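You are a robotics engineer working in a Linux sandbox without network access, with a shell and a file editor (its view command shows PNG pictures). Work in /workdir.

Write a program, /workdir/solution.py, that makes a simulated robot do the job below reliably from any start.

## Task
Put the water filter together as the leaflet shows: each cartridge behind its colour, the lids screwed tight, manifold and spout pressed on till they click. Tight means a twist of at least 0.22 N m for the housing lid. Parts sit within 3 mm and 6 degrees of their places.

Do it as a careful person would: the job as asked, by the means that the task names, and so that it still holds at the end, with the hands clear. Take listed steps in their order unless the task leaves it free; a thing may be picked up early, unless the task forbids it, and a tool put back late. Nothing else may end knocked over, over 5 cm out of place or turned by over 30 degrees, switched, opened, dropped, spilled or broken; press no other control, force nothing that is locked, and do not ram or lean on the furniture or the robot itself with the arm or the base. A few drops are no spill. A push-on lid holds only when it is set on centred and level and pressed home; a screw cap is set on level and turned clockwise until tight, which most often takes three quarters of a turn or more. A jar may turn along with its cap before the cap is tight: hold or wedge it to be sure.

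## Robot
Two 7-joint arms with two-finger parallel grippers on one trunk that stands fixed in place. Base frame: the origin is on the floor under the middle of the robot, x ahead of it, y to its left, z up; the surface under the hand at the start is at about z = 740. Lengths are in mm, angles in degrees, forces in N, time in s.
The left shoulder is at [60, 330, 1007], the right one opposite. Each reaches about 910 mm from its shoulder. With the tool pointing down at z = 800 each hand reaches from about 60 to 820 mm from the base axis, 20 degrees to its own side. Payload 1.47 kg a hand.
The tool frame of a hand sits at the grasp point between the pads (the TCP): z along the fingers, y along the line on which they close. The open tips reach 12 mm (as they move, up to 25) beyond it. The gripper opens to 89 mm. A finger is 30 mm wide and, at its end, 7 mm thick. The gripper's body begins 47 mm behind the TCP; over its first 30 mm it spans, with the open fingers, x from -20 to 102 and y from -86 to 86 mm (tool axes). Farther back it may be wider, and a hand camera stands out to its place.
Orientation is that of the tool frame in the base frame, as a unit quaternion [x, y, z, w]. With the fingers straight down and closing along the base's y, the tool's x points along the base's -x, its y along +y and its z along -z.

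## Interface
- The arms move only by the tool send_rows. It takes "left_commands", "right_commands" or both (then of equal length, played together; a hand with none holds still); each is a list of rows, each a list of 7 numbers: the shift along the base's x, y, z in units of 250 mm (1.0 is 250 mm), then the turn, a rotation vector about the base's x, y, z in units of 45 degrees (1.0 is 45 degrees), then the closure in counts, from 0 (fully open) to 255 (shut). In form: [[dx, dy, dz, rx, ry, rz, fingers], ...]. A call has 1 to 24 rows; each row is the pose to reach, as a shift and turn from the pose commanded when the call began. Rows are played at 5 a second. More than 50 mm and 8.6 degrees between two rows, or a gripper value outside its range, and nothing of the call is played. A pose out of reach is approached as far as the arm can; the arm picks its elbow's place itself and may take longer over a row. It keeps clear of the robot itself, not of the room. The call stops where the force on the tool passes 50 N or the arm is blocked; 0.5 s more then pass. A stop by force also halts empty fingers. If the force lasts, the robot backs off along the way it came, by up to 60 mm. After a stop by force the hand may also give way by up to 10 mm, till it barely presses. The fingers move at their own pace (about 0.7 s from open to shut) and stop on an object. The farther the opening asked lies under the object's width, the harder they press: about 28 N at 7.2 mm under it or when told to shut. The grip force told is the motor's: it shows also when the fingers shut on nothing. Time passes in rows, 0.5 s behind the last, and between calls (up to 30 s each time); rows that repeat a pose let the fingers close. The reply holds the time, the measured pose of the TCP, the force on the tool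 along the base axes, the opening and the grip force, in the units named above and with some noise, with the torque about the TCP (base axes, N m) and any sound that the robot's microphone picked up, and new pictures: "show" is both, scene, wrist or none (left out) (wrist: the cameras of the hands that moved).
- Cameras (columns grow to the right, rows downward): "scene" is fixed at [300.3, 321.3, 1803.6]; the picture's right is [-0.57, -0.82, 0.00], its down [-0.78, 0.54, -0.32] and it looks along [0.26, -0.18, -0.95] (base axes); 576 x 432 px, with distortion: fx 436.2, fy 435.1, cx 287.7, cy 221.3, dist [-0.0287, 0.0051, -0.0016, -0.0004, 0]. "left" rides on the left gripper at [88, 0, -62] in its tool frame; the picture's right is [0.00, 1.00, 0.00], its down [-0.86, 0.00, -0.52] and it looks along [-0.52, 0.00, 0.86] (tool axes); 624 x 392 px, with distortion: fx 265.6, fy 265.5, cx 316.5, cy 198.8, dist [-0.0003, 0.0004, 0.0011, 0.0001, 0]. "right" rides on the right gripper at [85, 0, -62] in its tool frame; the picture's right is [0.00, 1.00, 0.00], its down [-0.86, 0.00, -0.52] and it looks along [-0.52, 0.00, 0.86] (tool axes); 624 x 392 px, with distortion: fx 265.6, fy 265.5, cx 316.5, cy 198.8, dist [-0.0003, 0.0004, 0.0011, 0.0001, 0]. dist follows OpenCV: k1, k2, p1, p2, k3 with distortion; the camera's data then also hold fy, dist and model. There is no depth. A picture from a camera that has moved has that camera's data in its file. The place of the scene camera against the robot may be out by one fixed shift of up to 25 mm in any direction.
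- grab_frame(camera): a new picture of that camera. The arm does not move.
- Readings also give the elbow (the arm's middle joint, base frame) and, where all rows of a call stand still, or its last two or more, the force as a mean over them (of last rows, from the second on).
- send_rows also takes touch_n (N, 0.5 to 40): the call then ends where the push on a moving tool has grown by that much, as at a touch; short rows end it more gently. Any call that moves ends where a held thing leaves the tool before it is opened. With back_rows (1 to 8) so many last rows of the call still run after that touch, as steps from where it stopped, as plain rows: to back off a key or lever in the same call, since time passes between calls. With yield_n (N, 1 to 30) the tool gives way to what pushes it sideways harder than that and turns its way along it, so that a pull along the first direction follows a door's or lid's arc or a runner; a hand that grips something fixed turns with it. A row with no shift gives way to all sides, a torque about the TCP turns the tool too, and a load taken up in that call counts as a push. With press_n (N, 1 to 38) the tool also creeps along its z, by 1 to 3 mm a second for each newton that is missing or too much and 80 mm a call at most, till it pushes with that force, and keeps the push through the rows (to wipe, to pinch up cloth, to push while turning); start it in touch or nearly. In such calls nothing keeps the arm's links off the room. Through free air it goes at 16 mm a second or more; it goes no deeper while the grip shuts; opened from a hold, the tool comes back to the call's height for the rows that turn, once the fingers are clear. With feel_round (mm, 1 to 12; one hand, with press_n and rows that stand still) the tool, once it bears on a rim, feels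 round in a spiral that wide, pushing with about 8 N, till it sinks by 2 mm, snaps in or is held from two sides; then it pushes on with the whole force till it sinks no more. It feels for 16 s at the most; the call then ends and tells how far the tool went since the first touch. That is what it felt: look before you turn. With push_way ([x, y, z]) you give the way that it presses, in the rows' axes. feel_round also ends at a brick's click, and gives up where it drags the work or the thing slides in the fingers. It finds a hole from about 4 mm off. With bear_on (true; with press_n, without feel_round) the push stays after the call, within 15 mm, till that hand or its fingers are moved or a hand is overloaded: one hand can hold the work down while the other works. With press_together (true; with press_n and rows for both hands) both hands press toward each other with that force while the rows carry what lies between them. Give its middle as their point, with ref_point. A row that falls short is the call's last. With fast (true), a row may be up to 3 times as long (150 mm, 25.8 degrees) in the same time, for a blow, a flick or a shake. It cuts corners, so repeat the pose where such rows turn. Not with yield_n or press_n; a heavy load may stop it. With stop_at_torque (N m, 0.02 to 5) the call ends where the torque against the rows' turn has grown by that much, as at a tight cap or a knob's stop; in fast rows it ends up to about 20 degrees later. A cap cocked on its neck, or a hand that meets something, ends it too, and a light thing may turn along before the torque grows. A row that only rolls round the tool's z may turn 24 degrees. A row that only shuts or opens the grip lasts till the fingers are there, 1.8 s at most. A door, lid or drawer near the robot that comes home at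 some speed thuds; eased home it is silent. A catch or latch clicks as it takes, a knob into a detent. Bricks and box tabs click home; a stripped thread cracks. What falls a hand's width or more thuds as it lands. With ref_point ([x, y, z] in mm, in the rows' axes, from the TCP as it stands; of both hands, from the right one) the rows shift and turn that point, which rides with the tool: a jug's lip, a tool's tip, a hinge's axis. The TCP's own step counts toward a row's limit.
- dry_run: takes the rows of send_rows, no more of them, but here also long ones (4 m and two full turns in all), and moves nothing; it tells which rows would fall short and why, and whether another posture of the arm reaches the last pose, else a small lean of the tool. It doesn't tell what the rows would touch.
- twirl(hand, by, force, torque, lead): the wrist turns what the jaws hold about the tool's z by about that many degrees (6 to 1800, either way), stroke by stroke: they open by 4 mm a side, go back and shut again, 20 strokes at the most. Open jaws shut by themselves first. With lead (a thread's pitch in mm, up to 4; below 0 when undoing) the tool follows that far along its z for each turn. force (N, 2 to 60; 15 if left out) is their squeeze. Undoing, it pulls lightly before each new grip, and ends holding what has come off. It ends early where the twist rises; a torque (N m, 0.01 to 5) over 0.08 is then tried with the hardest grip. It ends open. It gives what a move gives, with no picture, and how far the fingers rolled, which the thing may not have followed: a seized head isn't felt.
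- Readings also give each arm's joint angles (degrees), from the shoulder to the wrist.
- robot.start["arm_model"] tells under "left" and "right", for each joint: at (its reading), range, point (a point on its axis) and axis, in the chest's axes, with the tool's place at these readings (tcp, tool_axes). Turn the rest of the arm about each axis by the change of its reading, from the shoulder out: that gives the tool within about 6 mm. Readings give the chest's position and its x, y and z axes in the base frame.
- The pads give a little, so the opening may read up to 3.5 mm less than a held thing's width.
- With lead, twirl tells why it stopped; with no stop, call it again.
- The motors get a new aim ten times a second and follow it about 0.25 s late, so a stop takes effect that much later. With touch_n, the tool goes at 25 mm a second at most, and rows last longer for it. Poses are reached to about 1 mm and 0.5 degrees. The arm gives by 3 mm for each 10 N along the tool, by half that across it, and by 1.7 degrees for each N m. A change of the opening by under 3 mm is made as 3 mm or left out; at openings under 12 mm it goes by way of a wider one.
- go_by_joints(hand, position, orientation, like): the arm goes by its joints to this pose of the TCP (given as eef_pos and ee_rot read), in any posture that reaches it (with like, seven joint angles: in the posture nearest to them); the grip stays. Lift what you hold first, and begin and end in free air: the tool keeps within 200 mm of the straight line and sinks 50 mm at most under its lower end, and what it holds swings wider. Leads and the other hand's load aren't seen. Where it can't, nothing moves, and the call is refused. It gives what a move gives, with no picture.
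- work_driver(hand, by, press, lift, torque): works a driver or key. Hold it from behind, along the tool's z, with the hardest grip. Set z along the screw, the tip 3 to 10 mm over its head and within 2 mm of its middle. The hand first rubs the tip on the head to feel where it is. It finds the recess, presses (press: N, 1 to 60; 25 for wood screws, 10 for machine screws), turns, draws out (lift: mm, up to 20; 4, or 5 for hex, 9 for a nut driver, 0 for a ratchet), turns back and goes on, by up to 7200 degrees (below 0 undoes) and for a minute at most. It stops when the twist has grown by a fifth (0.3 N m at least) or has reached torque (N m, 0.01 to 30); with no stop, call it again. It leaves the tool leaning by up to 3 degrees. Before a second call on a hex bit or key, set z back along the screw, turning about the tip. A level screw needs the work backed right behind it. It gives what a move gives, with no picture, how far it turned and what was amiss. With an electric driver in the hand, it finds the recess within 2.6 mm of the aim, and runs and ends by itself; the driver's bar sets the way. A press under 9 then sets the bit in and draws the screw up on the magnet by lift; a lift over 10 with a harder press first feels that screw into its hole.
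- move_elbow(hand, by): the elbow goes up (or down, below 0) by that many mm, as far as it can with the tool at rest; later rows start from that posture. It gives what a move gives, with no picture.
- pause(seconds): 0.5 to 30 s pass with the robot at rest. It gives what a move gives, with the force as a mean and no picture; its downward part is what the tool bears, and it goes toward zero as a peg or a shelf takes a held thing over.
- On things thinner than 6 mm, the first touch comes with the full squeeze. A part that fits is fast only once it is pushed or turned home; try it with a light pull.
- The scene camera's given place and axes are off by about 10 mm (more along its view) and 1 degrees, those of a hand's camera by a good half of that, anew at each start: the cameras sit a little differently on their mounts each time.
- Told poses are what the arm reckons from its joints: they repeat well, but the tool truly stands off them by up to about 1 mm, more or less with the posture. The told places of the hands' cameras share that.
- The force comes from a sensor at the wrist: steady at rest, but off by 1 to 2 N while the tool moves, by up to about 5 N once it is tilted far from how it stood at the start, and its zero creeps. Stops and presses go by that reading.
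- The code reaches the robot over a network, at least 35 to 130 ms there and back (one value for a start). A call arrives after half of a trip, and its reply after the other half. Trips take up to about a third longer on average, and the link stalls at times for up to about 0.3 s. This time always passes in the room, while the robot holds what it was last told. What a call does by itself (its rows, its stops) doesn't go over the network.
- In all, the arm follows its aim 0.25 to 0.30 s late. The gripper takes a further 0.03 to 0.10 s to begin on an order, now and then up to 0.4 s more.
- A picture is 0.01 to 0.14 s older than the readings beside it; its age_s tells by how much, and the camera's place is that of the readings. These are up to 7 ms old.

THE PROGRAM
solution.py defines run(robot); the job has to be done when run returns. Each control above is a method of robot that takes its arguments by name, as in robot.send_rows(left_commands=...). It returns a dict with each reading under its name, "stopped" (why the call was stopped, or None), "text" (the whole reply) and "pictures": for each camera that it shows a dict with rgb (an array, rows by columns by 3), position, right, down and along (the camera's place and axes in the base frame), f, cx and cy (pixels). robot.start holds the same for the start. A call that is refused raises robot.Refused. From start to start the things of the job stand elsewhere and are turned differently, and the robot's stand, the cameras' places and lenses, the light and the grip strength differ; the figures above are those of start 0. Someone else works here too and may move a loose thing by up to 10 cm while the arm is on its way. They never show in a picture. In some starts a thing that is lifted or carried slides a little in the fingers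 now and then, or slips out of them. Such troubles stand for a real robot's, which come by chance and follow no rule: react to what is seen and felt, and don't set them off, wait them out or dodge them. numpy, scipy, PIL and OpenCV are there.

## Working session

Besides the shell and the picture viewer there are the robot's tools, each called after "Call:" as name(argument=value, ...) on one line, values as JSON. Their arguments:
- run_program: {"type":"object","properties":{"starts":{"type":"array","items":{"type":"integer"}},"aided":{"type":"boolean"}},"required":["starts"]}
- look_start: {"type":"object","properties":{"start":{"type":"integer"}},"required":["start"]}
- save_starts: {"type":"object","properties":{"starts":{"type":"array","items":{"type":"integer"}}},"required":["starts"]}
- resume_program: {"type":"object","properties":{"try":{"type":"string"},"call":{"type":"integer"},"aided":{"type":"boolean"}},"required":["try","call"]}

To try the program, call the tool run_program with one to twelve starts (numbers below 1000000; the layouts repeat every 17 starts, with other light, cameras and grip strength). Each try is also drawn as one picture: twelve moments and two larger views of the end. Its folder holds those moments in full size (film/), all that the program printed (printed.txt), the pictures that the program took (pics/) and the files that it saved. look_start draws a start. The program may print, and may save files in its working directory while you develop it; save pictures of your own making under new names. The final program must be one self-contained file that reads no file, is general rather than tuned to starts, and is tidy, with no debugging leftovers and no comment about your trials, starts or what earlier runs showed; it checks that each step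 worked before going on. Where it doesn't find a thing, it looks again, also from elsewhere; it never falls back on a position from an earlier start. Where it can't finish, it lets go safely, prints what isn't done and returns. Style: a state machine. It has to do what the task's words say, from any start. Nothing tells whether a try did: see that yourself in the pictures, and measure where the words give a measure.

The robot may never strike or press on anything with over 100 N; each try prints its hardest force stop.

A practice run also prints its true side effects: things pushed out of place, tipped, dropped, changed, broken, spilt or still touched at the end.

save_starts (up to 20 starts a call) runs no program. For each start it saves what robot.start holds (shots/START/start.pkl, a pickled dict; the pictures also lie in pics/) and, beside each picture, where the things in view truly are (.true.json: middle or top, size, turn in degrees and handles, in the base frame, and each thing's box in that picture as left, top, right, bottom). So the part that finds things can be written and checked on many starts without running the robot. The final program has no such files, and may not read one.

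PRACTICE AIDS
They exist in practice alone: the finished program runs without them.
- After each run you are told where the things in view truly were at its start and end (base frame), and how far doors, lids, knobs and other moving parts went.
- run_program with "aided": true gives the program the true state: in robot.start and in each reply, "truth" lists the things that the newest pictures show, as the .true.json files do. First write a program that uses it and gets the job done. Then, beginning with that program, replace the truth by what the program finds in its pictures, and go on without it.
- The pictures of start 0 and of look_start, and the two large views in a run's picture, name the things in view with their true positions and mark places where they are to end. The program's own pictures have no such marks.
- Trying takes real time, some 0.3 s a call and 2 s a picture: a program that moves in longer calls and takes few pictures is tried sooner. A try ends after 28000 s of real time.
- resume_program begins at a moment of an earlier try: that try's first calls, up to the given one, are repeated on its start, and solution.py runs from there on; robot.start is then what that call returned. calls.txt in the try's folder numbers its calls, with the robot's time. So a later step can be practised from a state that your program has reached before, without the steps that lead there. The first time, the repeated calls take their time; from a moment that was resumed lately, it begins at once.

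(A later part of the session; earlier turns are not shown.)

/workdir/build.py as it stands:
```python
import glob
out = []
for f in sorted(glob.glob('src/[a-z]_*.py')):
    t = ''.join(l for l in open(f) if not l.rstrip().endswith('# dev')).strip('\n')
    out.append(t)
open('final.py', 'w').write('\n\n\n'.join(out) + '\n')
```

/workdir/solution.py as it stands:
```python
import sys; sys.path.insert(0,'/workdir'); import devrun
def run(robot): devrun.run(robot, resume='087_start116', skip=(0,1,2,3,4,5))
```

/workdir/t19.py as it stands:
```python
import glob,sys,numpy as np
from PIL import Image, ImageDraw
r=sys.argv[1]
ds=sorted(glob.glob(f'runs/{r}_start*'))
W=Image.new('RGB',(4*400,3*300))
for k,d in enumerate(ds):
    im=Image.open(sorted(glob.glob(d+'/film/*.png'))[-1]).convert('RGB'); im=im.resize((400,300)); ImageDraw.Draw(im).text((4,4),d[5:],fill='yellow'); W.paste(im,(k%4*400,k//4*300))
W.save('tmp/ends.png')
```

```bash
cd /workdir && cp -r src tmp/src_090 && python build.py && cp final.py solution.py && wc -l solution.py && awk 'length>120' solution.py | wc -l && python -m pyflakes solution.py 2>&1 | head; grep -n "dev\b" solution.py | head
```

```text
2102 solution.py
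0
python3.13: No module named pyflakes
```

```bash
cd /workdir && sed -n 1,520p solution.py
```

```text
"""Puts the water filter together: cartridges, sealing rings, lids, manifold, spout.

Lengths are in mm, angles in degrees, forces in N. Every part's own frame has its origin in the
middle of its foot and z along its axis.
"""
import collections
import contextlib
import functools
import itertools
import math

import cv2
import numpy as np
from scipy.optimize import least_squares
from scipy.spatial.transform import Rotation

TABLE = 740.0
X, Y, Z = np.eye(3)


class Trouble(Exception):
    """A step did not work."""


# ---------------------------------------------------------------------------------------------
# Geometry
# ---------------------------------------------------------------------------------------------

def norm(v):
    return float(np.linalg.norm(v))


def unit(v):
    return np.asarray(v, float) / max(norm(v), 1e-9)


def turn(vector):
    """Rotation matrix of a rotation vector in degrees."""
    return cv2.Rodrigues(np.radians(np.asarray(vector, float)))[0]


def turn_vector(matrix):
    return Rotation.from_matrix(matrix).as_rotvec(degrees=True)


def swing(a, b):
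    """Rotation vector of the shortest turn from direction a to direction b."""
    axis = np.cross(a, b)
    return unit(axis) * math.degrees(math.atan2(norm(axis), np.dot(a, b)))


def bearing(v):
    return math.degrees(math.atan2(v[1], v[0]))


def heading(angle):
    return np.array([math.cos(math.radians(angle)), math.sin(math.radians(angle)), 0.0])


def wrap(angle):
    return (angle + 180) % 360 - 180


class Pose:
    """A rigid placement; `a @ b` chains two of them, `a @ points` carries points."""

    def __init__(self, p=(0, 0, 0), R=np.eye(3)):
        self.p, self.R = np.array(p, float), R

    def __matmul__(self, other):
        if isinstance(other, Pose):
            return Pose(self @ other.p, self.R @ other.R)
        return np.asarray(other, float) @ self.R.T + self.p

    def __add__(self, shift):
        return Pose(self.p + shift, self.R)

    def inverse(self):
        return Pose(-self.p @ self.R, self.R.T)

    def nudged(self, step):
        """Shifted by step[:3] and turned about its origin by step[3:], in the outer axes."""
        return Pose(self.p + step[:3], turn(step[3:]) @ self.R)

    def at_height(self, z):
        return Pose([self.p[0], self.p[1], z], self.R)

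    @property
    def tilt(self):
        return norm(swing(Z, self.R[:, 2]))


DOWN = np.diag([-1.0, 1.0, -1.0])


def attitude(yaw, lean=(0, 0, 0)):
    """The tool pointing down, turned by yaw and then leaned by a level rotation vector."""
    return turn(lean) @ turn(Z * yaw) @ DOWN


def yaw_and_lean(R):
    lean = swing(Z, -R[:, 2])
    return bearing(turn(-lean) @ -R[:, 0]), lean


# ---------------------------------------------------------------------------------------------
# The robot
# ---------------------------------------------------------------------------------------------

FULLY_OPEN = 88.7
CAMERA = Pose([87, 0, -62], turn(Y * -31.15) @ turn(Z * 90))
TWISTS = (28, 322)
LOOKOUT_HEIGHT = 1070.0


def tip_length(opening):
    """How far the finger tips stand beyond the TCP."""
    return float(np.interp(opening, [0, 5.4, 18.7, 33.3, 47.3, 61.2, 74.8, 88.7],
                           [23.7, 24.3, 24.4, 24.1, 22.7, 20.3, 16.8, 11.6]))


class Arm:
    """One arm with its gripper and its camera.

    Its twist is the tool's yaw as the wrist feels it: counted from the line that leads away from
    the shoulder, in the sense in which the last joint has room.
    """

    def __init__(self, robot, name, readings):
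        self.robot, self.name, self.readings = robot, name, readings
        self.side = 1 if name == 'left' else -1
        self.shoulder = np.array([60.0, 330.0 * self.side, 1007.0])
        self.home = Pose([520, self.shoulder[1], LOOKOUT_HEIGHT], attitude(60 * self.side))
        self.width = FULLY_OPEN
        self.camera = CAMERA
        self.white = np.full(3, 160, np.float32)
        self.clicked = False

    def read(self, what):
        return self.readings[f'{self.name}_{what}']

    @property
    def pose(self):
        return Pose(self.read('eef_pos'), Rotation.from_quat(self.read('ee_rot')).as_matrix())

    @property
    def opening(self):
        return self.read('opening')

    @property
    def force(self):
        return np.array(self.read('ft_force'), float)

    def azimuth(self, point):
        return bearing(point - self.shoulder)

    def yaw_for(self, twist, point):
        return self.azimuth(point) + self.side * twist

    def twist(self, pose):
        return self.side * (yaw_and_lean(pose.R)[0] - self.azimuth(pose.p)) % 360

    def spare_reach(self, pose):
        """How much farther the wrist could stretch than this pose asks."""
        axis = pose.R[:, 2]
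        flange = pose.p - 247 * axis - self.shoulder
        wrist = flange - 76 * unit(flange - axis * np.dot(flange, axis))
        return 648 - norm(wrist)

    def within_reach(self, pose):
        """The pose, drawn toward the shoulder as far as need be."""
        inward = -heading(self.azimuth(pose.p))
        for _ in range(80):
            if self.spare_reach(pose) >= 0:
                break
            pose = pose + inward * 5
        return pose

    def command(self, control, **options):
        try:
            reply = getattr(self.robot, control)(**options)
        except self.robot.Refused as refusal:
            raise Trouble(f'the robot refused a move ({refusal})') from refusal
        self.readings.update(reply)
        self.clicked |= any(sound in str(reply.get('heard')) for sound in ('snap', 'click'))
        return reply

    def send(self, steps, **options):
        """Plays (shift, turn vector) steps, all counted from the pose last commanded."""
        count = int(np.clip(round((FULLY_OPEN - self.width) / 0.347), 0, 255))
        rows = [[float(x) for x in (*np.divide(shift, 250), *np.divide(angle, 45))] + [count]
                for shift, angle in steps]
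        return self.command('send_rows', **{f'{self.name}_commands': rows}, **options)

    def stay(self, rows=1, **options):
        return self.send([(np.zeros(3), np.zeros(3))] * rows, **options)

    def set_width(self, width):
        self.width = width
        self.stay(2)

    def way_to(self, goal, stride):
        """Poses in a straight line from here to a goal, with the wrist rolling the way it has room."""
        start = self.pose
        (yaw, lean), (_, last_lean) = yaw_and_lean(start.R), yaw_and_lean(goal.R)
        twist = self.twist(start)
        twist += 360 * round((self.read('joint angles')[6] + 165 - twist) / 360)
        last_twist = (self.twist(goal) + 10) % 360 - 10
        roll = self.side * (last_twist - twist) + self.azimuth(goal.p) - self.azimuth(start.p)
        count = math.ceil(max(norm(goal.p - start.p) / stride,
                              math.hypot(roll, norm(last_lean - lean)) / 7.5, 1))
        return [Pose(start.p + (goal.p - start.p) * share,
                     attitude(yaw + roll * share, lean + (last_lean - lean) * share))
                for share in np.arange(count + 1) / count]

    def follow(self, way, **options):
        """Moves through poses, the first being the present one; tells whether it got through."""
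        for first in range(0, len(way) - 1, 22):
            start, *leg = way[first:first + 23]
            steps = [(pose.p - start.p, turn_vector(pose.R @ start.R.T)) for pose in leg]
            if self.send(steps, **options)['stopped'] or norm(self.pose.p - leg[-1].p) > 25:
                return False
        return True

    def go(self, goal, stride=40.0, **options):
        return self.follow(self.way_to(goal, stride), **options)

    @property
    def wound(self):
        """Whether the elbow has crept round the arm, which would run the shoulder into its stop."""
        return abs(self.read('joint angles')[2]) > 30

    def unwind(self):
        """Goes home by the joints, in the usual posture."""
        with contextlib.suppress(Trouble):
            self.command('go_by_joints', hand=self.name, position=self.home.p.tolist(),
                         orientation=Rotation.from_matrix(self.home.R).as_quat().tolist(),
                         like=[0, 0, 0, 100, 0, 80, self.twist(self.home) - 165])

    def settle(self, goal, point=np.zeros(3)):
        """Moves to a pose until a point that rides with the tool is closely in its place."""
        for _ in range(4):
            self.go(goal)
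            if norm(self.pose @ point - goal @ point) < 0.4:
                break

    def lower(self, goal, force, stride=2.0):
        """Feels its way to a pose; gives the distance that was left when it met something."""
        for _ in range(3):
            before = self.pose.p
            if self.go(goal, stride, touch_n=force) or norm(self.pose.p - before) < 0.7:
                break
        return norm(goal.p - self.pose.p)

    def press(self):
        """Pushes down until something clicks, steering against side forces; then eases off."""
        start, rest = self.pose.p, self.force
        inward = -heading(self.azimuth(start))
        pushed = np.zeros(3)
        for _ in range(24):
            force = self.force - rest
            if self.clicked or norm(force) > 44 or start[2] - self.pose.p[2] > 12:
                break
            step = force * [0.4, 0.4, 0] + 0.43 * inward - 3 * Z
            pushed += step
            if self.send([(step, np.zeros(3))] * 2)['stopped']:
                return
        self.send([(self.pose.p - start - pushed, np.zeros(3))] * 2)


def box_corners(low, high):
    return np.array(list(itertools.product(*zip(low, high))), float)


def gripper_pieces(opening):
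    """The gripper and the wrist as convex pieces in the tool frame: fingers and their links first."""
    half, tip = opening / 2, tip_length(opening)
    elbow = np.interp(opening, [0, 44, 88], [50, 71, 87]), -np.interp(opening, [0, 44, 88], [40, 48, 70])
    pieces = []
    for side in (1, -1):
        flip = np.array([1, side, 1])
        pieces.append(flip * box_corners([-15, half, tip - 10], [15, half + 7, tip]))
        pieces.append(flip * box_corners([-15, half, tip - 42], [15, half + 14, tip - 10]))
        pieces.append(flip * np.array([(x, *corner) for x in (-12, 12) for corner in
                                       ((half + 15, tip - 40), elbow, (50, elbow[1] - 25), (half - 2, -47),
                                        (half, tip - 40))]))
    pieces.append(box_corners([-30, -54, -160], [32, 54, -47]))
    pieces.append(box_corners([74, -14, -100], [112, 14, -62]))
    pieces.append(box_corners([-58, -18, -120], [-30, 18, -80]))
    pieces.append(box_corners([-50, -50, -330], [50, 50, -160]))
    return pieces


# ---------------------------------------------------------------------------------------------
# Pictures
# ---------------------------------------------------------------------------------------------

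def ramp(x, low, high):
    return np.clip((x - low) / (high - low), 0, 1)


class View:
    """A hand camera's picture, with the tool's pose when it was taken."""

    def __init__(self, picture, arm):
        self.arm = arm
        axes = np.array([picture['right'], picture['down'], picture['along']], float).T
        self.tool = Pose(arm.pose.p, Rotation.from_matrix(axes @ CAMERA.R.T).as_matrix())
        self.rgb = cv2.GaussianBlur(np.asarray(picture['rgb'], np.float32), (0, 0), 0.6)
        self.focus = np.array([picture['f'], picture.get('fy', picture['f'])], float)
        self.middle = np.array([picture['cx'], picture['cy']], float)
        self.distortion = np.array(picture.get('dist', np.zeros(5)), float)
        self.clear = np.zeros(self.rgb.shape[:2], np.float32)       # 1 where the room is in sight
        self.clear[3:-3, 3:-3] = 1
        for piece in gripper_pieces(arm.opening)[:6]:
            self.hide(arm.camera.inverse() @ piece)

    @property
    def camera(self):
        return self.tool @ self.arm.camera

    def pixels(self, points):
        """Where points given in the camera's frame show in the picture."""
        depth = np.maximum(points[..., 2], 1.0)
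        x, y = np.clip(points[..., 0] / depth, -3, 3), np.clip(points[..., 1] / depth, -3, 3)
        k1, k2, p1, p2, _ = self.distortion
        r2 = x * x + y * y
        scale = 1 + r2 * (k1 + k2 * r2)
        return np.stack([x * scale + 2 * p1 * x * y + p2 * (r2 + 2 * x * x),
                         y * scale + 2 * p2 * x * y + p1 * (r2 + 2 * y * y)], -1) * self.focus + self.middle

    def project(self, points):
        return self.pixels(self.camera.inverse() @ points)

    def sample(self, image, pixels):
        flat = pixels.reshape(-1, 2).astype(np.float32)
        padded = np.resize(flat, (-(-len(flat) // 512), 512, 2))
        values = cv2.remap(image, padded, None, cv2.INTER_LINEAR)
        return values.reshape(-1, *image.shape[2:])[:len(flat)].reshape(pixels.shape[:-1] + image.shape[2:])

    def maps(self):
        """How far each pixel is of each colour, from 0 to 1."""
        rgb = cv2.GaussianBlur(self.rgb, (0, 0), 0.5) / self.arm.white + 0.02
        light = rgb[..., 1]
        r, b = np.log(rgb[..., 0] / light), np.log(rgb[..., 2] / light)
        tint = np.hypot(r + 0.02, b - 0.03)
        red = ramp(r + b, 0.2, 0.55) * ramp(rgb[..., 0], 0.1, 0.2)
        grey = np.log(light)
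        return {'red': cv2.dilate(red, np.ones((3, 3))),
                'redness': (self.rgb / self.arm.white) @ np.float32([150, -250, 100]),
                'tealness': (self.rgb / self.arm.white) @ np.float32([-150, 150, 0]),
                'orange': ramp(-b, 0.25, 0.4) * ramp(r, 0.15, 0.25),
                'blue': ramp(b, 0.12, 0.25) * ramp(-r, 0.15, 0.3),
                'bluish': cv2.dilate(ramp(b, 0.06, 0.12) * ramp(b - r, 0.15, 0.3), np.ones((3, 3))),
                'teal': ramp(-r - np.abs(b), 0.06, 0.14),
                'white': ramp(-tint, -0.14, -0.09) * ramp(light, 0.36, 0.5),
                'black': ramp(-tint, -0.25, -0.15) * ramp(-light, -0.7, -0.58),
                'slate': cv2.dilate(cv2.blur(ramp(b - r, 0.02, 0.07) * ramp(-tint, -0.16, -0.11), (3, 3)),
                                    np.ones((5, 5))),
                'hole': ramp(cv2.dilate(grey, np.ones((9, 9))) - grey, 0.25, 0.6),
                'metal': cv2.dilate(ramp(cv2.morphologyEx(grey, cv2.MORPH_GRADIENT, np.ones((5, 5))), 0.15, 0.35)
                                    * ramp(r, -0.12, -0.04) * ramp(-np.abs(b), -0.25, -0.15), np.ones((5, 5))),
                'vivid': (self.rgb / self.arm.white) @ np.float32([[80, 300, 0], [80, -300, -300], [80, 0, 300]]),
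                'rgb': self.rgb}

    def hide(self, corners):
        """Rules out what lies behind a convex thing, given in the camera's frame."""
        hull = cv2.convexHull(self.pixels(corners).astype(np.int32))
        cv2.fillConvexPoly(self.clear, hull, 0)
        cv2.polylines(self.clear, [hull], True, 0, 5)


def look(arm):
    """A picture, taken after a still row so that the arm is at rest."""
    return View(arm.stay(show='wrist')['pictures'][arm.name], arm)


def level_grid(middle, radius, step):
    """Points on a level square; rows run along y and columns along x."""
    span = np.arange(-radius, radius + step / 2, step)
    return middle + span[None, :, None] * X + span[:, None, None] * Y


# ---------------------------------------------------------------------------------------------
# Fitting outlines to edges
# ---------------------------------------------------------------------------------------------
# An outline is an array with one row for each point: its place, and the way the edge runs there.

def circle(middle, radius, count=32, facing=0.0, spread=180.0):
    angles = np.radians(facing + spread * (2 * (np.arange(count) + 0.5) / count - 1))
    c, s = np.cos(angles), np.sin(angles)
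    return np.c_[np.add(middle, radius * np.c_[c, s, 0 * c]), -s, c, 0 * c]


def line(a, b, count=8):
    return np.c_[np.linspace(a, b, count), np.tile(unit(np.subtract(b, a)), (count, 1))]


def flanks(foot, radius, height, eye, count=8):
    """The two lines along which an upright cylinder is seen to end."""
    way = eye - foot
    half = math.degrees(math.acos(min(radius / max(norm(way[:2]), 1e-6), 1.0)))
    ends = [foot + radius * heading(bearing(way) + sign * half) for sign in (1, -1)]
    return np.vstack([line(end, end + Z * height, count) for end in ends])


def cylinder(radius, height, eye):
    """The border of an upright cylinder against what lies behind it."""
    ends = [circle(Z * z, radius, 12, bearing(eye) + 180 * beyond, 65)
            for z, beyond in ((0, eye[2] < 0), (height, eye[2] > height))]
    return np.vstack([*ends, flanks(Z * 5, radius, height - 10, eye, round(height / 7))])


def find_edges(view, place, outline, reach, signal):
    """The strongest edge within `reach` pixels of each outline point.

    A signal of one channel counts only where it is higher to the left of the outline.
    """
    points = outline[:, :3]
    at = view.pixels(place @ points)
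    along = view.pixels(place @ (points + 0.1 * outline[:, 3:])) - at
    along /= np.maximum(np.linalg.norm(along, axis=1, keepdims=True), 1e-9)
    across = along[:, ::-1] * [-1, 1]
    offsets = np.arange(-reach - 1, reach + 1.01, 0.5)
    spots = at[:, None] + offsets[:, None] * across[:, None]
    profile = sum(view.sample(view.maps[signal], spots + k * along[:, None]) for k in (-1, 0, 1)) / 3
    profile = profile.reshape(len(at), len(offsets), -1)
    fall = profile[:, :-2] - profile[:, 2:]
    slope = fall[..., 0] if fall.shape[2] == 1 else np.linalg.norm(fall, axis=2)
    before, here, after = slope[:, :-2], slope[:, 1:-1], slope[:, 2:]
    offsets = offsets[2:-2]
    worth = here * ((here >= before) & (here > after)) * np.exp(-0.7 * (offsets / reach) ** 2)
    rows, best = np.arange(len(at)), worth.argmax(1)
    before, here, after = before[rows, best], here[rows, best], after[rows, best]
    offset = offsets[best] + 0.25 * (after - before) / np.maximum(2 * here - before - after, 1e-6)
    seen = view.sample(view.clear, at) > 0.5
    found = seen & (worth[rows, best] > 2.5)
    return points[found], (at + offset[:, None] * across)[found], across[found], seen.sum()


def fit(placing, spread, outline, views, reaches=(5, 3, 2, 1.5), signal='rgb'):
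    """Adjusts some unknowns until an outline lies on the pictures' edges.

    placing(x, view) is the thing's pose in that view's camera, spread the doubt of each unknown
    and outline(eye) the thing's edges as seen from a point in its own frame. Gives the unknowns
    and the share of the outline that lies on an edge.
    """
    spread = np.array(spread, float)
    free = np.eye(len(spread))[spread > 0] * spread
    y = np.zeros(len(free))

    def misses(y):
        return np.concatenate([((view.pixels(placing(y @ free, view) @ points) - at) * across).sum(1)
                               for view, (points, at, across, _) in zip(views, edges)])

    for reach in reaches:
        places = [placing(y @ free, view) for view in views]
        edges = [find_edges(view, place, outline(place.inverse().p), reach, signal)
                 for view, place in zip(views, places)]
        scale = 0.25 * reach
        for _ in range(5):
            miss = misses(y)
            slopes = np.array([misses(y + 1e-3 * e) - miss for e in np.eye(len(y))]) / 1e-3
            weighted = slopes / (1 + (miss / scale) ** 2)
            y = y - np.linalg.solve(weighted @ slopes.T + np.eye(len(y)), weighted @ miss + y)
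    seen = sum(edge[3] for edge in edges)
    return y @ free, np.sum(np.abs(misses(y)) < 0.7) / max(seen, 30)


def refine(pose, spread, outline, views, **options):
    """Fits the pose of a thing at rest."""
    step, quality = fit(lambda x, view: view.camera.inverse() @ pose.nudged(x), spread, outline, views, **options)
    return pose.nudged(step), quality


# ---------------------------------------------------------------------------------------------
# The base: x runs toward the riser, y away from the labels
# ---------------------------------------------------------------------------------------------

SLOTS = (-105.0, -20.0, 65.0)
AXIS_Y, RISER_X = 7.0, 125.0
LABEL_Y, LABEL_Z = -33.15, 30.4
NECK_TOP, FLANGE_TOP = 112.0, 96.0


def label_outline(eye=None):
    """The black and the orange bar."""
    parts = []
    for x in SLOTS[1:]:
        for sign in (1, -1):
            y = LABEL_Y + 4.78 * sign
            parts.append(line([x - 30, y, LABEL_Z], [x + 30, y, LABEL_Z], 10))
            parts.append(circle([x + 30.65 * sign, LABEL_Y, LABEL_Z], 4.78, 5, 90 - 90 * sign, 25))
    return np.vstack(parts)


def bare_base_outline(eye):
    parts = [label_outline()]
    for x in SLOTS:
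        middle = np.array([x, AXIS_Y, NECK_TOP])
        parts += [circle(middle, 19.55, 28), circle(middle, 23.45, 14, bearing(middle - eye), 70)]
    return np.vstack(parts)


def spot_base(view, around, radius):
    """Rough poses of the base: wherever a black and an orange bar lie in line on something pale."""
    step = 1.5
    grid = level_grid(np.array([around[0], around[1], TABLE + LABEL_Z]), radius, step)
    plan = view.sample(view.rgb, view.project(grid))
    blue = plan[..., 2]
    ground = cv2.morphologyEx(blue, cv2.MORPH_CLOSE, cv2.getStructuringElement(cv2.MORPH_ELLIPSE, (13, 13)))
    marks = cv2.morphologyEx((blue < 0.62 * ground).astype(np.uint8), cv2.MORPH_OPEN, np.ones((3, 3)))
    count, labels, stats, _ = cv2.connectedComponentsWithStats(marks)
    bars = []
    for k in range(1, count):
        if 350 < stats[k, cv2.CC_STAT_AREA] * step ** 2 < 1200:
            points = grid[labels == k]
            spreads, axes = np.linalg.eigh(np.cov(points.T))
            if 16 < math.sqrt(spreads[2]) < 25 and spreads[1] < 20:
```

Call:
run_program(starts=[121,122,123,124,125,126,127,128,129,130,131,132])

```text
start 121: the program ran to its end; ended at 996 s after 515 calls; force stops 0; side effects: none; picture: runs/090_start121/film.png
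truly, at the start (base frame, mm): water filter base middle [499.0, 55.0, 817.0], turned -91.0 degrees; sediment cartridge middle [595.0, 360.0, 796.0], turned -90.0 degrees; sealing ring middle [660.0, 496.0, 753.0], turned -169.0 degrees; carbon cartridge middle [605.0, 295.0, 796.0], turned 25.0 degrees; sealing ring middle [393.0, 414.0, 755.0], turned -104.0 degrees; mineral cartridge middle [595.0, 443.0, 796.0], turned -90.0 degrees; sealing ring middle [630.0, 213.0, 753.0], turned 170.0 degrees; housing lid middle [460.0, -177.0, 772.0], turned -90.0 degrees; housing lid middle [460.0, -260.0, 772.0], turned -90.0 degrees; housing lid middle [474.0, -354.0, 772.0], turned 149.0 degrees; pipe manifold middle [550.0, -260.0, 767.0], turned -90.0 degrees; swivel spout middle [625.0, -256.0, 795.0], turned -180.0 degrees; filter lid tray middle [535.0, -260.0, 758.0], turned -90.0 degrees; cartridge tray middle [535.0, 360.0, 748.0], turned -90.0 degrees; water filter leaflet middle [798.0, 73.0, 873.0], turned -87.0 degrees
truly, at the end (base frame, mm): water filter base middle [499.0, 55.0, 817.0], turned -92.0 degrees; sealing ring middle [506.0, -9.0, 837.0], turned 45.0 degrees; carbon cartridge middle [509.0, 75.0, 820.0], turned -9.0 degrees; mineral cartridge middle [507.0, -11.0, 820.0], turned -142.0 degrees; sealing ring middle [509.0, 74.0, 837.0], turned 53.0 degrees; housing lid middle [506.0, -10.0, 866.0], turned 84.0 degrees; housing lid middle [512.0, 160.0, 866.0], turned 129.0 degrees; housing lid middle [509.0, 75.0, 866.0], turned 7.0 degrees; pipe manifold middle [508.0, 45.0, 902.0], turned -92.0 degrees; swivel spout middle [471.0, -70.0, 959.0], turned -91.0 degrees; cartridge tray middle [535.0, 360.0, 748.0], turned -90.0 degrees
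The water filter is put together.

start 122: the program ran to its end; ended at 904 s after 446 calls; force stops 0; side effects: none; picture: runs/090_start122/film.png
truly, at the start (base frame, mm): water filter base middle [572.0, 160.0, 817.0], turned -94.0 degrees; sediment cartridge middle [632.0, 481.0, 796.0], turned -70.0 degrees; sealing ring middle [636.0, 635.0, 742.0], turned 162.0 degrees; carbon cartridge middle [628.0, 365.0, 796.0], turned 31.0 degrees; sealing ring middle [763.0, 517.0, 742.0], turned -45.0 degrees; mineral cartridge middle [645.0, 543.0, 796.0], turned -90.0 degrees; sealing ring middle [501.0, 584.0, 758.0], turned -178.0 degrees; housing lid middle [489.0, -89.0, 772.0], turned 84.0 degrees; housing lid middle [507.0, -166.0, 772.0], turned -89.0 degrees; housing lid middle [509.0, -249.0, 772.0], turned -89.0 degrees; pipe manifold middle [597.0, -164.0, 767.0], turned -89.0 degrees; swivel spout middle [672.0, -159.0, 795.0], turned -179.0 degrees; filter lid tray middle [582.0, -164.0, 758.0], turned -89.0 degrees
truly, at the end (base frame, mm): water filter base middle [569.0, 160.0, 817.0], turned -95.0 degrees; sediment cartridge middle [588.0, 262.0, 820.0], turned -94.0 degrees; sealing ring middle [588.0, 263.0, 837.0], turned 128.0 degrees; carbon cartridge middle [580.0, 179.0, 820.0], turned 8.0 degrees; sealing ring middle [573.0, 93.0, 837.0], turned 151.0 degrees; mineral cartridge middle [573.0, 93.0, 820.0], turned -146.0 degrees; sealing ring middle [580.0, 179.0, 837.0], turned 29.0 degrees; housing lid middle [588.0, 263.0, 866.0], turned -115.0 degrees; housing lid middle [580.0, 179.0, 866.0], turned 57.0 degrees; housing lid middle [573.0, 94.0, 866.0], turned 115.0 degrees; pipe manifold middle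 [578.0, 149.0, 902.0], turned -95.0 degrees; swivel spout middle [535.0, 37.0, 959.0], turned -95.0 degrees; cartridge tray middle [585.0, 460.0, 748.0], turned -90.0 degrees
lid on housing 1: it is not where it was seen
The water filter is put together.

start 123: the program ran to its end; ended at 993 s after 476 calls; force stops 0; side effects: none; picture: runs/090_start123/film.png
truly, at the start (base frame, mm): water filter base middle [574.0, 50.0, 817.0], turned -97.0 degrees; sediment cartridge middle [629.0, 342.0, 796.0], turned -115.0 degrees; sealing ring middle [544.0, 525.0, 742.0], turned -15.0 degrees; carbon cartridge middle [642.0, 247.0, 796.0], turned 162.0 degrees; sealing ring middle [429.0, 348.0, 757.0], turned -29.0 degrees; mineral cartridge middle [630.0, 438.0, 796.0], turned -91.0 degrees; sealing ring middle [734.0, 340.0, 742.0], turned 173.0 degrees; housing lid middle [506.0, -179.0, 772.0], turned -91.0 degrees; housing lid middle [504.0, -262.0, 772.0], turned -91.0 degrees; housing lid middle [503.0, -345.0, 772.0], turned -91.0 degrees; pipe manifold middle [594.0, -264.0, 767.0], turned -91.0 degrees; swivel spout middle [669.0, -262.0, 795.0], turned 179.0 degrees; filter lid tray middle [579.0, -263.0, 758.0], turned -91.0 degrees; cartridge tray middle [568.0, 357.0, 748.0], turned -91.0 degrees
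truly, at the end (base frame, mm): water filter base middle [572.0, 50.0, 817.0], turned -97.0 degrees; sediment cartridge middle [593.0, 153.0, 820.0], turned -131.0 degrees; sealing ring middle [594.0, 152.0, 837.0], turned -63.0 degrees; carbon cartridge middle [583.0, 69.0, 820.0], turned 138.0 degrees; sealing ring middle [573.0, -16.0, 837.0], turned -108.0 degrees; mineral cartridge middle [573.0, -15.0, 820.0], turned -139.0 degrees; sealing ring middle [584.0, 70.0, 837.0], turned -97.0 degrees; housing lid middle [594.0, 153.0, 866.0], turned 53.0 degrees; housing lid middle [573.0, -16.0, 866.0], turned 107.0 degrees; housing lid middle [584.0, 69.0, 866.0], turned 124.0 degrees; pipe manifold middle [580.0, 39.0, 902.0], turned -97.0 degrees; swivel spout middle [533.0, -72.0, 959.0], turned -95.0 degrees; cartridge tray middle [568.0, 357.0, 748.0], turned -91.0 degrees
sealing ring on housing 2: it is not where it was seen
sealing ring on housing 2: it is not where it was seen
The water filter is put together.

start 124: the program ran to its end; ended at 1004 s after 502 calls; force stops 0; side effects: none; picture: runs/090_start124/film.png
truly, at the start (base frame, mm): water filter base middle [557.0, 190.0, 817.0], turned -88.0 degrees; sediment cartridge middle [649.0, 499.0, 796.0], turned -135.0 degrees; sealing ring middle [574.0, 603.0, 753.0], turned 101.0 degrees; carbon cartridge middle [645.0, 427.0, 796.0], turned -90.0 degrees; sealing ring middle [433.0, 354.0, 751.0], turned 50.0 degrees; mineral cartridge middle [645.0, 593.0, 796.0], turned -90.0 degrees; sealing ring middle [519.0, 692.0, 742.0], turned -172.0 degrees; housing lid middle [511.0, -8.0, 772.0], turned -20.0 degrees; housing lid middle [510.0, -110.0, 772.0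], turned -90.0 degrees; housing lid middle [495.0, -212.0, 772.0], turned 2.0 degrees; pipe manifold middle [600.0, -110.0, 767.0], turned -90.0 degrees; swivel spout middle [675.0, -106.0, 795.0], turned -180.0 degrees; filter lid tray middle [585.0, -110.0, 758.0], turned -90.0 degrees
truly, at the end (base frame, mm): water filter base middle [557.0, 191.0, 817.0], turned -88.0 degrees; sediment cartridge middle [563.0, 295.0, 820.0], turned -154.0 degrees; sealing ring middle [568.0, 127.0, 837.0], turned -65.0 degrees; carbon cartridge middle [566.0, 210.0, 820.0], turned -119.0 degrees; sealing ring middle [563.0, 296.0, 837.0], turned 47.0 degrees; mineral cartridge middle [568.0, 126.0, 820.0], turned -140.0 degrees; sealing ring middle [565.0, 210.0, 837.0], turned 124.0 degrees; housing lid middle [563.0, 296.0, 866.0], turned 133.0 degrees; housing lid middle [565.0, 211.0, 866.0], turned 114.0 degrees; housing lid middle [568.0, 126.0, 866.0], turned -178.0 degrees; pipe manifold middle [566.0, 181.0, 902.0], turned -88.0 degrees; swivel spout middle [537.0, 64.0, 959.0], turned -87.0 degrees; cartridge tray middle [585.0, 510.0, 748.0], turned -90.0 degrees
sealing ring on housing 2: it slipped out of the fingers
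The water filter is put together.

start 125: the program ran to its end; ended at 928 s after 463 calls; force stops 0; side effects: none; picture: runs/090_start125/film.png
truly, at the start (base frame, mm): water filter base middle [452.0, 198.0, 817.0], turned -91.0 degrees; sediment cartridge middle [545.0, 510.0, 796.0], turned -90.0 degrees; sealing ring middle [472.0, 658.0, 753.0], turned 77.0 degrees; carbon cartridge middle [563.0, 410.0, 796.0], turned 134.0 degrees; sealing ring middle [340.0, 274.0, 742.0], turned 12.0 degrees; mineral cartridge middle [545.0, 593.0, 796.0], turned -90.0 degrees; sealing ring middle [487.0, 420.0, 748.0], turned 75.0 degrees; housing lid middle [437.0, -30.0, 772.0], turned -115.0 degrees; housing lid middle [410.0, -110.0, 772.0], turned -90.0 degrees; housing lid middle [410.0, -193.0, 772.0], turned -90.0 degrees; pipe manifold middle [500.0, -110.0, 767.0], turned -90.0 degrees; swivel spout middle [575.0, -106.0, 795.0], turned -180.0 degrees; cartridge tray middle [485.0, 510.0, 748.0], turned -90.0 degrees; filter lid tray middle [485.0, -110.0, 758.0], turned -90.0 degrees; water filter leaflet middle [769.0, 227.0, 873.0], turned -91.0 degrees
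truly, at the end (base frame, mm): water filter base middle [452.0, 198.0, 817.0], turned -91.0 degrees; sediment cartridge middle [463.0, 304.0, 820.0], turned -126.0 degrees; sealing ring middle [459.0, 133.0, 837.0], turned -8.0 degrees; carbon cartridge middle [462.0, 217.0, 820.0], turned 102.0 degrees; sealing ring middle [463.0, 303.0, 837.0], turned 24.0 degrees; mineral cartridge middle [460.0, 132.0, 820.0], turned -144.0 degrees; sealing ring middle [461.0, 218.0, 837.0], turned -16.0 degrees; housing lid middle [463.0, 303.0, 866.0], turned 67.0 degrees; housing lid middle [459.0, 133.0, 866.0], turned 85.0 degrees; housing lid middle [461.0, 218.0, 866.0], turned 129.0 degrees; pipe manifold middle [460.0, 188.0, 902.0], turned -91.0 degrees; swivel spout middle [425.0, 73.0, 959.0], turned -91.0 degrees; cartridge tray middle [485.0, 510.0, 748.0], turned -90.0 degrees
The water filter is put together.

start 126: the program ran to its end; ended at 1096 s after 533 calls; force stops 0; side effects: none; picture: runs/090_start126/film.png
truly, at the start (base frame, mm): water filter base middle [576.0, 38.0, 817.0], turned -91.0 degrees; sediment cartridge middle [645.0, 360.0, 796.0], turned -90.0 degrees; sealing ring middle [434.0, 292.0, 752.0], turned 74.0 degrees; carbon cartridge middle [662.0, 253.0, 796.0], turned 45.0 degrees; sealing ring middle [477.0, 441.0, 754.0], turned 48.0 degrees; mineral cartridge middle [646.0, 413.0, 796.0], turned 18.0 degrees; sealing ring middle [724.0, 355.0, 757.0], turned -155.0 degrees; housing lid middle [513.0, -163.0, 772.0], turned -63.0 degrees; housing lid middle [510.0, -260.0, 772.0], turned -90.0 degrees; housing lid middle [510.0, -343.0, 772.0], turned -90.0 degrees; pipe manifold middle [600.0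, -260.0, 767.0], turned -90.0 degrees; swivel spout middle [675.0, -256.0, 795.0], turned -180.0 degrees; filter lid tray middle [585.0, -260.0, 758.0], turned -90.0 degrees; cartridge tray middle [585.0, 360.0, 748.0], turned -90.0 degrees; water filter leaflet middle [846.0, 22.0, 873.0], turned -87.0 degrees
truly, at the end (base frame, mm): water filter base middle [575.0, 38.0, 817.0], turned -90.0 degrees; sediment cartridge middle [584.0, 144.0, 820.0], turned -143.0 degrees; sealing ring middle [585.0, 144.0, 837.0], turned -98.0 degrees; carbon cartridge middle [585.0, 58.0, 820.0], turned 19.0 degrees; sealing ring middle [583.0, 57.0, 837.0], turned -35.0 degrees; mineral cartridge middle [583.0, -27.0, 820.0], turned -40.0 degrees; sealing ring middle [584.0, -26.0, 837.0], turned -159.0 degrees; housing lid middle [583.0, -27.0, 866.0], turned 146.0 degrees; housing lid middle [584.0, 58.0, 866.0], turned 107.0 degrees; housing lid middle [584.0, 143.0, 866.0], turned -172.0 degrees; pipe manifold middle [584.0, 28.0, 902.0], turned -90.0 degrees; swivel spout middle [550.0, -87.0, 959.0], turned -89.0 degrees; cartridge tray middle [585.0, 360.0, 748.0], turned -90.0 degrees
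The water filter is put together.

start 127: the program ran to its end; ended at 1051 s after 518 calls; force stops 0; side effects: none; picture: runs/090_start127/film.png
truly, at the start (base frame, mm): water filter base middle [631.0, 99.0, 817.0], turned -94.0 degrees; sediment cartridge middle [730.0, 445.0, 796.0], turned 35.0 degrees; sealing ring middle [845.0, 398.0, 751.0], turned 77.0 degrees; carbon cartridge middle [745.0, 327.0, 796.0], turned -90.0 degrees; sealing ring middle [829.0, 500.0, 754.0], turned -73.0 degrees; mineral cartridge middle [700.0, 640.0, 790.0], turned -36.0 degrees; sealing ring middle [717.0, 516.0, 754.0], turned 79.0 degrees; housing lid middle [588.0, -132.0, 772.0], turned -86.0 degrees; housing lid middle [594.0, -215.0, 772.0], turned -86.0 degrees; housing lid middle [599.0, -297.0, 772.0], turned -86.0 degrees; pipe manifold middle [683.0, -209.0, 767.0], turned -86.0 degrees; swivel spout middle [758.0, -200.0, 795.0], turned -176.0 degrees
truly, at the end (base frame, mm): water filter base middle [630.0, 99.0, 817.0], turned -95.0 degrees; sediment cartridge middle [647.0, 204.0, 820.0], turned 10.0 degrees; sealing ring middle [642.0, 118.0, 837.0], turned 21.0 degrees; carbon cartridge middle [641.0, 118.0, 820.0], turned -103.0 degrees; sealing ring middle [634.0, 34.0, 837.0], turned 166.0 degrees; mineral cartridge middle [634.0, 34.0, 820.0], turned -86.0 degrees; sealing ring middle [647.0, 203.0, 837.0], turned 30.0 degrees; housing lid middle [648.0, 203.0, 866.0], turned 59.0 degrees; housing lid middle [641.0, 118.0, 866.0], turned -18.0 degrees; housing lid middle [634.0, 34.0, 866.0], turned 112.0 degrees; pipe manifold middle [638.0, 88.0, 902.0], turned -95.0 degrees; swivel spout middle [595.0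, -26.0, 959.0], turned -90.0 degrees
sealing ring on housing 2: it is not where it was seen
sealing ring on housing 2: it is not where it was seen
The water filter is put together.

start 128: the program ran to its end; ended at 1087 s after 548 calls; force stops 0; side effects: none; picture: runs/090_start128/film.png
truly, at the start (base frame, mm): water filter base middle [435.0, 161.0, 817.0], turned -90.0 degrees; sediment cartridge middle [523.0, 465.0, 796.0], turned 18.0 degrees; sealing ring middle [456.0, 567.0, 758.0], turned 89.0 degrees; carbon cartridge middle [543.0, 377.0, 796.0], turned -89.0 degrees; sealing ring middle [363.0, 465.0, 755.0], turned 149.0 degrees; mineral cartridge middle [535.0, 550.0, 796.0], turned -72.0 degrees; sealing ring middle [361.0, 364.0, 756.0], turned 141.0 degrees; housing lid middle [404.0, -72.0, 772.0], turned -94.0 degrees; housing lid middle [398.0, -155.0, 772.0], turned -94.0 degrees; housing lid middle [393.0, -238.0, 772.0], turned -94.0 degrees; pipe manifold middle [488.0, -161.0, 767.0], turned -94.0 degrees; swivel spout middle [563.0, -162.0, 795.0], turned 176.0 degrees; cartridge tray middle [482.0, 459.0, 748.0], turned -89.0 degrees; filter lid tray middle [473.0, -160.0, 758.0], turned -94.0 degrees; water filter leaflet middle [748.0, 163.0, 873.0], turned -94.0 degrees
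truly, at the end (base frame, mm): water filter base middle [432.0, 162.0, 817.0], turned -91.0 degrees; sediment cartridge middle [444.0, 268.0, 820.0], turned 2.0 degrees; sealing ring middle [443.0, 267.0, 837.0], turned 54.0 degrees; carbon cartridge middle [442.0, 180.0, 820.0], turned -121.0 degrees; sealing ring middle [441.0, 182.0, 837.0], turned 69.0 degrees; mineral cartridge middle [441.0, 96.0, 820.0], turned -138.0 degrees; sealing ring middle [439.0, 96.0, 837.0], turned 51.0 degrees; housing lid middle [440.0, 96.0, 866.0], turned 81.0 degrees; housing lid middle [442.0, 181.0, 866.0], turned 119.0 degrees; housing lid middle [444.0, 266.0, 866.0], turned 69.0 degrees; pipe manifold middle [441.0, 151.0, 902.0], turned -91.0 degrees; swivel spout middle [405.0, 37.0, 959.0], turned -91.0 degrees; cartridge tray middle [482.0, 459.0, 748.0], turned -89.0 degrees
The water filter is put together.

start 129: the program ran to its end; ended at 895 s after 447 calls; force stops 0; side effects: none; picture: runs/090_start129/film.png
truly, at the start (base frame, mm): water filter base middle [476.0, 207.0, 817.0], turned -88.0 degrees; sediment cartridge middle [559.0, 484.0, 796.0], turned 111.0 degrees; sealing ring middle [558.0, 569.0, 748.0], turned 70.0 degrees; carbon cartridge middle [544.0, 412.0, 796.0], turned 139.0 degrees; sealing ring middle [391.0, 498.0, 754.0], turned -55.0 degrees; mineral cartridge middle [478.0, 735.0, 790.0], turned 116.0 degrees; sealing ring middle [630.0, 460.0, 754.0], turned 167.0 degrees; housing lid middle [410.0, -23.0, 772.0], turned -79.0 degrees; housing lid middle [390.0, -98.0, 772.0], turned -93.0 degrees; housing lid middle [385.0, -181.0, 772.0], turned -93.0 degrees; pipe manifold middle [479.0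, -102.0, 767.0], turned -93.0 degrees; swivel spout middle [554.0, -102.0, 795.0], turned 177.0 degrees; cartridge tray middle [485.0, 510.0, 748.0], turned -90.0 degrees; filter lid tray middle [465.0, -101.0, 758.0], turned -93.0 degrees; water filter leaflet middle [747.0, 183.0, 873.0], turned -88.0 degrees
truly, at the end (base frame, mm): water filter base middle [474.0, 207.0, 817.0], turned -88.0 degrees; sediment cartridge middle [478.0, 313.0, 820.0], turned 91.0 degrees; sealing ring middle [482.0, 228.0, 837.0], turned 32.0 degrees; carbon cartridge middle [483.0, 227.0, 820.0], turned 113.0 degrees; sealing ring middle [478.0, 313.0, 837.0], turned -82.0 degrees; mineral cartridge middle [487.0, 143.0, 820.0], turned 50.0 degrees; sealing ring middle [486.0, 142.0, 837.0], turned 139.0 degrees; housing lid middle [479.0, 312.0, 866.0], turned 98.0 degrees; housing lid middle [486.0, 142.0, 866.0], turned 87.0 degrees; housing lid middle [483.0, 227.0, 866.0], turned 132.0 degrees; pipe manifold middle [484.0, 197.0, 902.0], turned -87.0 degrees; swivel spout middle [456.0, 80.0, 959.0], turned -87.0 degrees; cartridge tray middle [485.0, 510.0, 748.0], turned -90.0 degrees
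The water filter is put together.

start 130: the program ran to its end; ended at 1034 s after 514 calls; force stops 0; side effects: none; picture: runs/090_start130/film.png
truly, at the start (base frame, mm): water filter base middle [496.0, 101.0, 817.0], turned -97.0 degrees; sediment cartridge middle [580.0, 440.0, 796.0], turned -62.0 degrees; sealing ring middle [633.0, 223.0, 742.0], turned 26.0 degrees; carbon cartridge middle [600.0, 351.0, 796.0], turned -45.0 degrees; sealing ring middle [421.0, 438.0, 755.0], turned 91.0 degrees; mineral cartridge middle [466.0, 612.0, 790.0], turned -116.0 degrees; sealing ring middle [679.0, 538.0, 752.0], turned -128.0 degrees; housing lid middle [451.0, -131.0, 772.0], turned -90.0 degrees; housing lid middle [450.0, -214.0, 772.0], turned -90.0 degrees; housing lid middle [450.0, -297.0, 772.0], turned -90.0 degrees; pipe manifold middle [540.0, -214.0, 767.0], turned -90.0 degrees; swivel spout middle [615.0, -210.0, 795.0], turned -180.0 degrees; cartridge tray middle [535.0, 410.0, 748.0], turned -90.0 degrees; filter lid tray middle [525.0, -214.0, 758.0], turned -90.0 degrees; water filter leaflet middle [794.0, 108.0, 873.0], turned -87.0 degrees
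truly, at the end (base frame, mm): water filter base middle [494.0, 93.0, 817.0], turned -98.0 degrees; carbon cartridge middle [506.0, 112.0, 820.0], turned -74.0 degrees; sealing ring middle [506.0, 112.0, 837.0], turned -72.0 degrees; mineral cartridge middle [495.0, 27.0, 820.0], turned 163.0 degrees; sealing ring middle [493.0, 27.0, 837.0], turned 159.0 degrees; housing lid middle [494.0, 27.0, 866.0], turned 81.0 degrees; housing lid middle [506.0, 111.0, 866.0], turned 125.0 degrees; housing lid middle [517.0, 195.0, 866.0], turned 122.0 degrees; pipe manifold middle [502.0, 81.0, 902.0], turned -98.0 degrees; swivel spout middle [453.0, -29.0, 959.0], turned -96.0 degrees; cartridge tray middle [535.0, 410.0, 748.0], turned -90.0 degrees
sealing ring on housing 1: it is not where it was seen
sealing ring on housing 1: it is not where it was seen
The water filter is put together.

start 131: the program ran to its end; ended at 967 s after 467 calls; force stops 0; side effects: none; picture: runs/090_start131/film.png
truly, at the start (base frame, mm): water filter base middle [561.0, 95.0, 817.0], turned -90.0 degrees; sediment cartridge middle [630.0, 441.0, 796.0], turned -7.0 degrees; sealing ring middle [730.0, 393.0, 742.0], turned 75.0 degrees; carbon cartridge middle [616.0, 312.0, 796.0], turned -92.0 degrees; sealing ring middle [428.0, 201.0, 742.0], turned -173.0 degrees; mineral cartridge middle [766.0, 473.0, 790.0], turned -174.0 degrees; sealing ring middle [456.0, 393.0, 753.0], turned -74.0 degrees; housing lid middle [526.0, -127.0, 772.0], turned -108.0 degrees; housing lid middle [521.0, -224.0, 772.0], turned 94.0 degrees; housing lid middle [520.0, -304.0, 772.0], turned 94.0 degrees; pipe manifold middle [592.0, -216.0, 767.0], turned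 -90.0 degrees; swivel spout middle [667.0, -211.0, 795.0], turned -179.0 degrees; filter lid tray middle [577.0, -216.0, 758.0], turned -90.0 degrees; cartridge tray middle [560.0, 397.0, 748.0], turned -92.0 degrees; water filter leaflet middle [851.0, 85.0, 873.0], turned -85.0 degrees
truly, at the end (base frame, mm): water filter base middle [561.0, 95.0, 817.0], turned -90.0 degrees; sediment cartridge middle [570.0, 199.0, 820.0], turned -36.0 degrees; sealing ring middle [570.0, 30.0, 837.0], turned 21.0 degrees; carbon cartridge middle [570.0, 113.0, 820.0], turned -111.0 degrees; sealing ring middle [570.0, 199.0, 837.0], turned -166.0 degrees; mineral cartridge middle [569.0, 31.0, 820.0], turned 148.0 degrees; sealing ring middle [570.0, 116.0, 837.0], turned -153.0 degrees; housing lid middle [570.0, 200.0, 866.0], turned 95.0 degrees; housing lid middle [570.0, 30.0, 866.0], turned -86.0 degrees; housing lid middle [570.0, 115.0, 866.0], turned -47.0 degrees; pipe manifold middle [570.0, 85.0, 902.0], turned -90.0 degrees; swivel spout middle [537.0, -31.0, 959.0], turned -89.0 degrees; cartridge tray middle [560.0, 397.0, 748.0], turned -92.0 degrees
The water filter is put together.

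start 132: the program ran to its end; ended at 998 s after 493 calls; force stops 0; side effects: none; picture: runs/090_start132/film.png
truly, at the start (base frame, mm): water filter base middle [591.0, 56.0, 817.0], turned -87.0 degrees; sediment cartridge middle [679.0, 361.0, 796.0], turned -93.0 degrees; sealing ring middle [606.0, 533.0, 742.0], turned -12.0 degrees; carbon cartridge middle [695.0, 277.0, 796.0], turned -90.0 degrees; sealing ring middle [804.0, 370.0, 742.0], turned 51.0 degrees; mineral cartridge middle [691.0, 471.0, 796.0], turned -98.0 degrees; sealing ring middle [712.0, 52.0, 742.0], turned 103.0 degrees; housing lid middle [533.0, -184.0, 772.0], turned -84.0 degrees; housing lid middle [542.0, -266.0, 772.0], turned -84.0 degrees; housing lid middle [550.0, -349.0, 772.0], turned -84.0 degrees; pipe manifold middle [631.0, -257.0, 767.0], turned -84.0 degrees; swivel spout middle [705.0, -246.0, 795.0], turned -174.0 degrees; cartridge tray middle [635.0, 360.0, 748.0], turned -90.0 degrees
truly, at the end (base frame, mm): water filter base middle [590.0, 55.0, 817.0], turned -87.0 degrees; sediment cartridge middle [593.0, 161.0, 820.0], turned -119.0 degrees; sealing ring middle [594.0, 161.0, 837.0], turned -52.0 degrees; carbon cartridge middle [599.0, 76.0, 820.0], turned -117.0 degrees; sealing ring middle [603.0, -8.0, 837.0], turned -142.0 degrees; mineral cartridge middle [603.0, -9.0, 820.0], turned -130.0 degrees; sealing ring middle [598.0, 75.0, 837.0], turned -34.0 degrees; housing lid middle [593.0, 160.0, 866.0], turned 59.0 degrees; housing lid middle [603.0, -9.0, 866.0], turned 116.0 degrees; housing lid middle [598.0, 75.0, 866.0], turned 120.0 degrees; pipe manifold middle [600.0, 45.0, 902.0], turned -87.0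 degrees; swivel spout middle [573.0, -70.0, 959.0], turned -89.0 degrees
sealing ring on housing 1: it slipped out of the fingers
sealing ring on housing 2: it slipped out of the fingers
The water filter is put together.
```

```bash
cd /workdir && python t19.py 090 && ls runs/090_start127 && cat runs/090_start127/printed.txt && tail -30 runs/090_start127/calls.txt
```

```text
calls.txt
film
film.png
pics
printed.txt
solution.py
sealing ring on housing 2: it is not where it was seen
sealing ring on housing 2: it is not where it was seen
The water filter is put together.
489 987.1 s send_rows
490 987.8 s send_rows
491 988.6 s send_rows
492 992.5 s send_rows
493 993.9 s send_rows
494 995.1 s send_rows
495 996.8 s send_rows
496 997.6 s send_rows
497 1002.5 s send_rows
498 1003.3 s send_rows
499 1004.3 s send_rows
500 1005.1 s send_rows
501 1009.4 s send_rows
502 1010.6 s send_rows
503 1011.8 s send_rows
504 1029.5 s send_rows
505 1030.5 s send_rows
506 1031.4 s send_rows
507 1032.4 s send_rows
508 1033.3 s send_rows
509 1034.3 s send_rows
510 1035.3 s send_rows
511 1037.0 s send_rows
512 1038.0 s send_rows
513 1043.2 s send_rows
514 1044.5 s send_rows
515 1045.3 s send_rows
516 1046.7 s send_rows
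517 1047.5 s send_rows
518 1051.0 s send_rows
```

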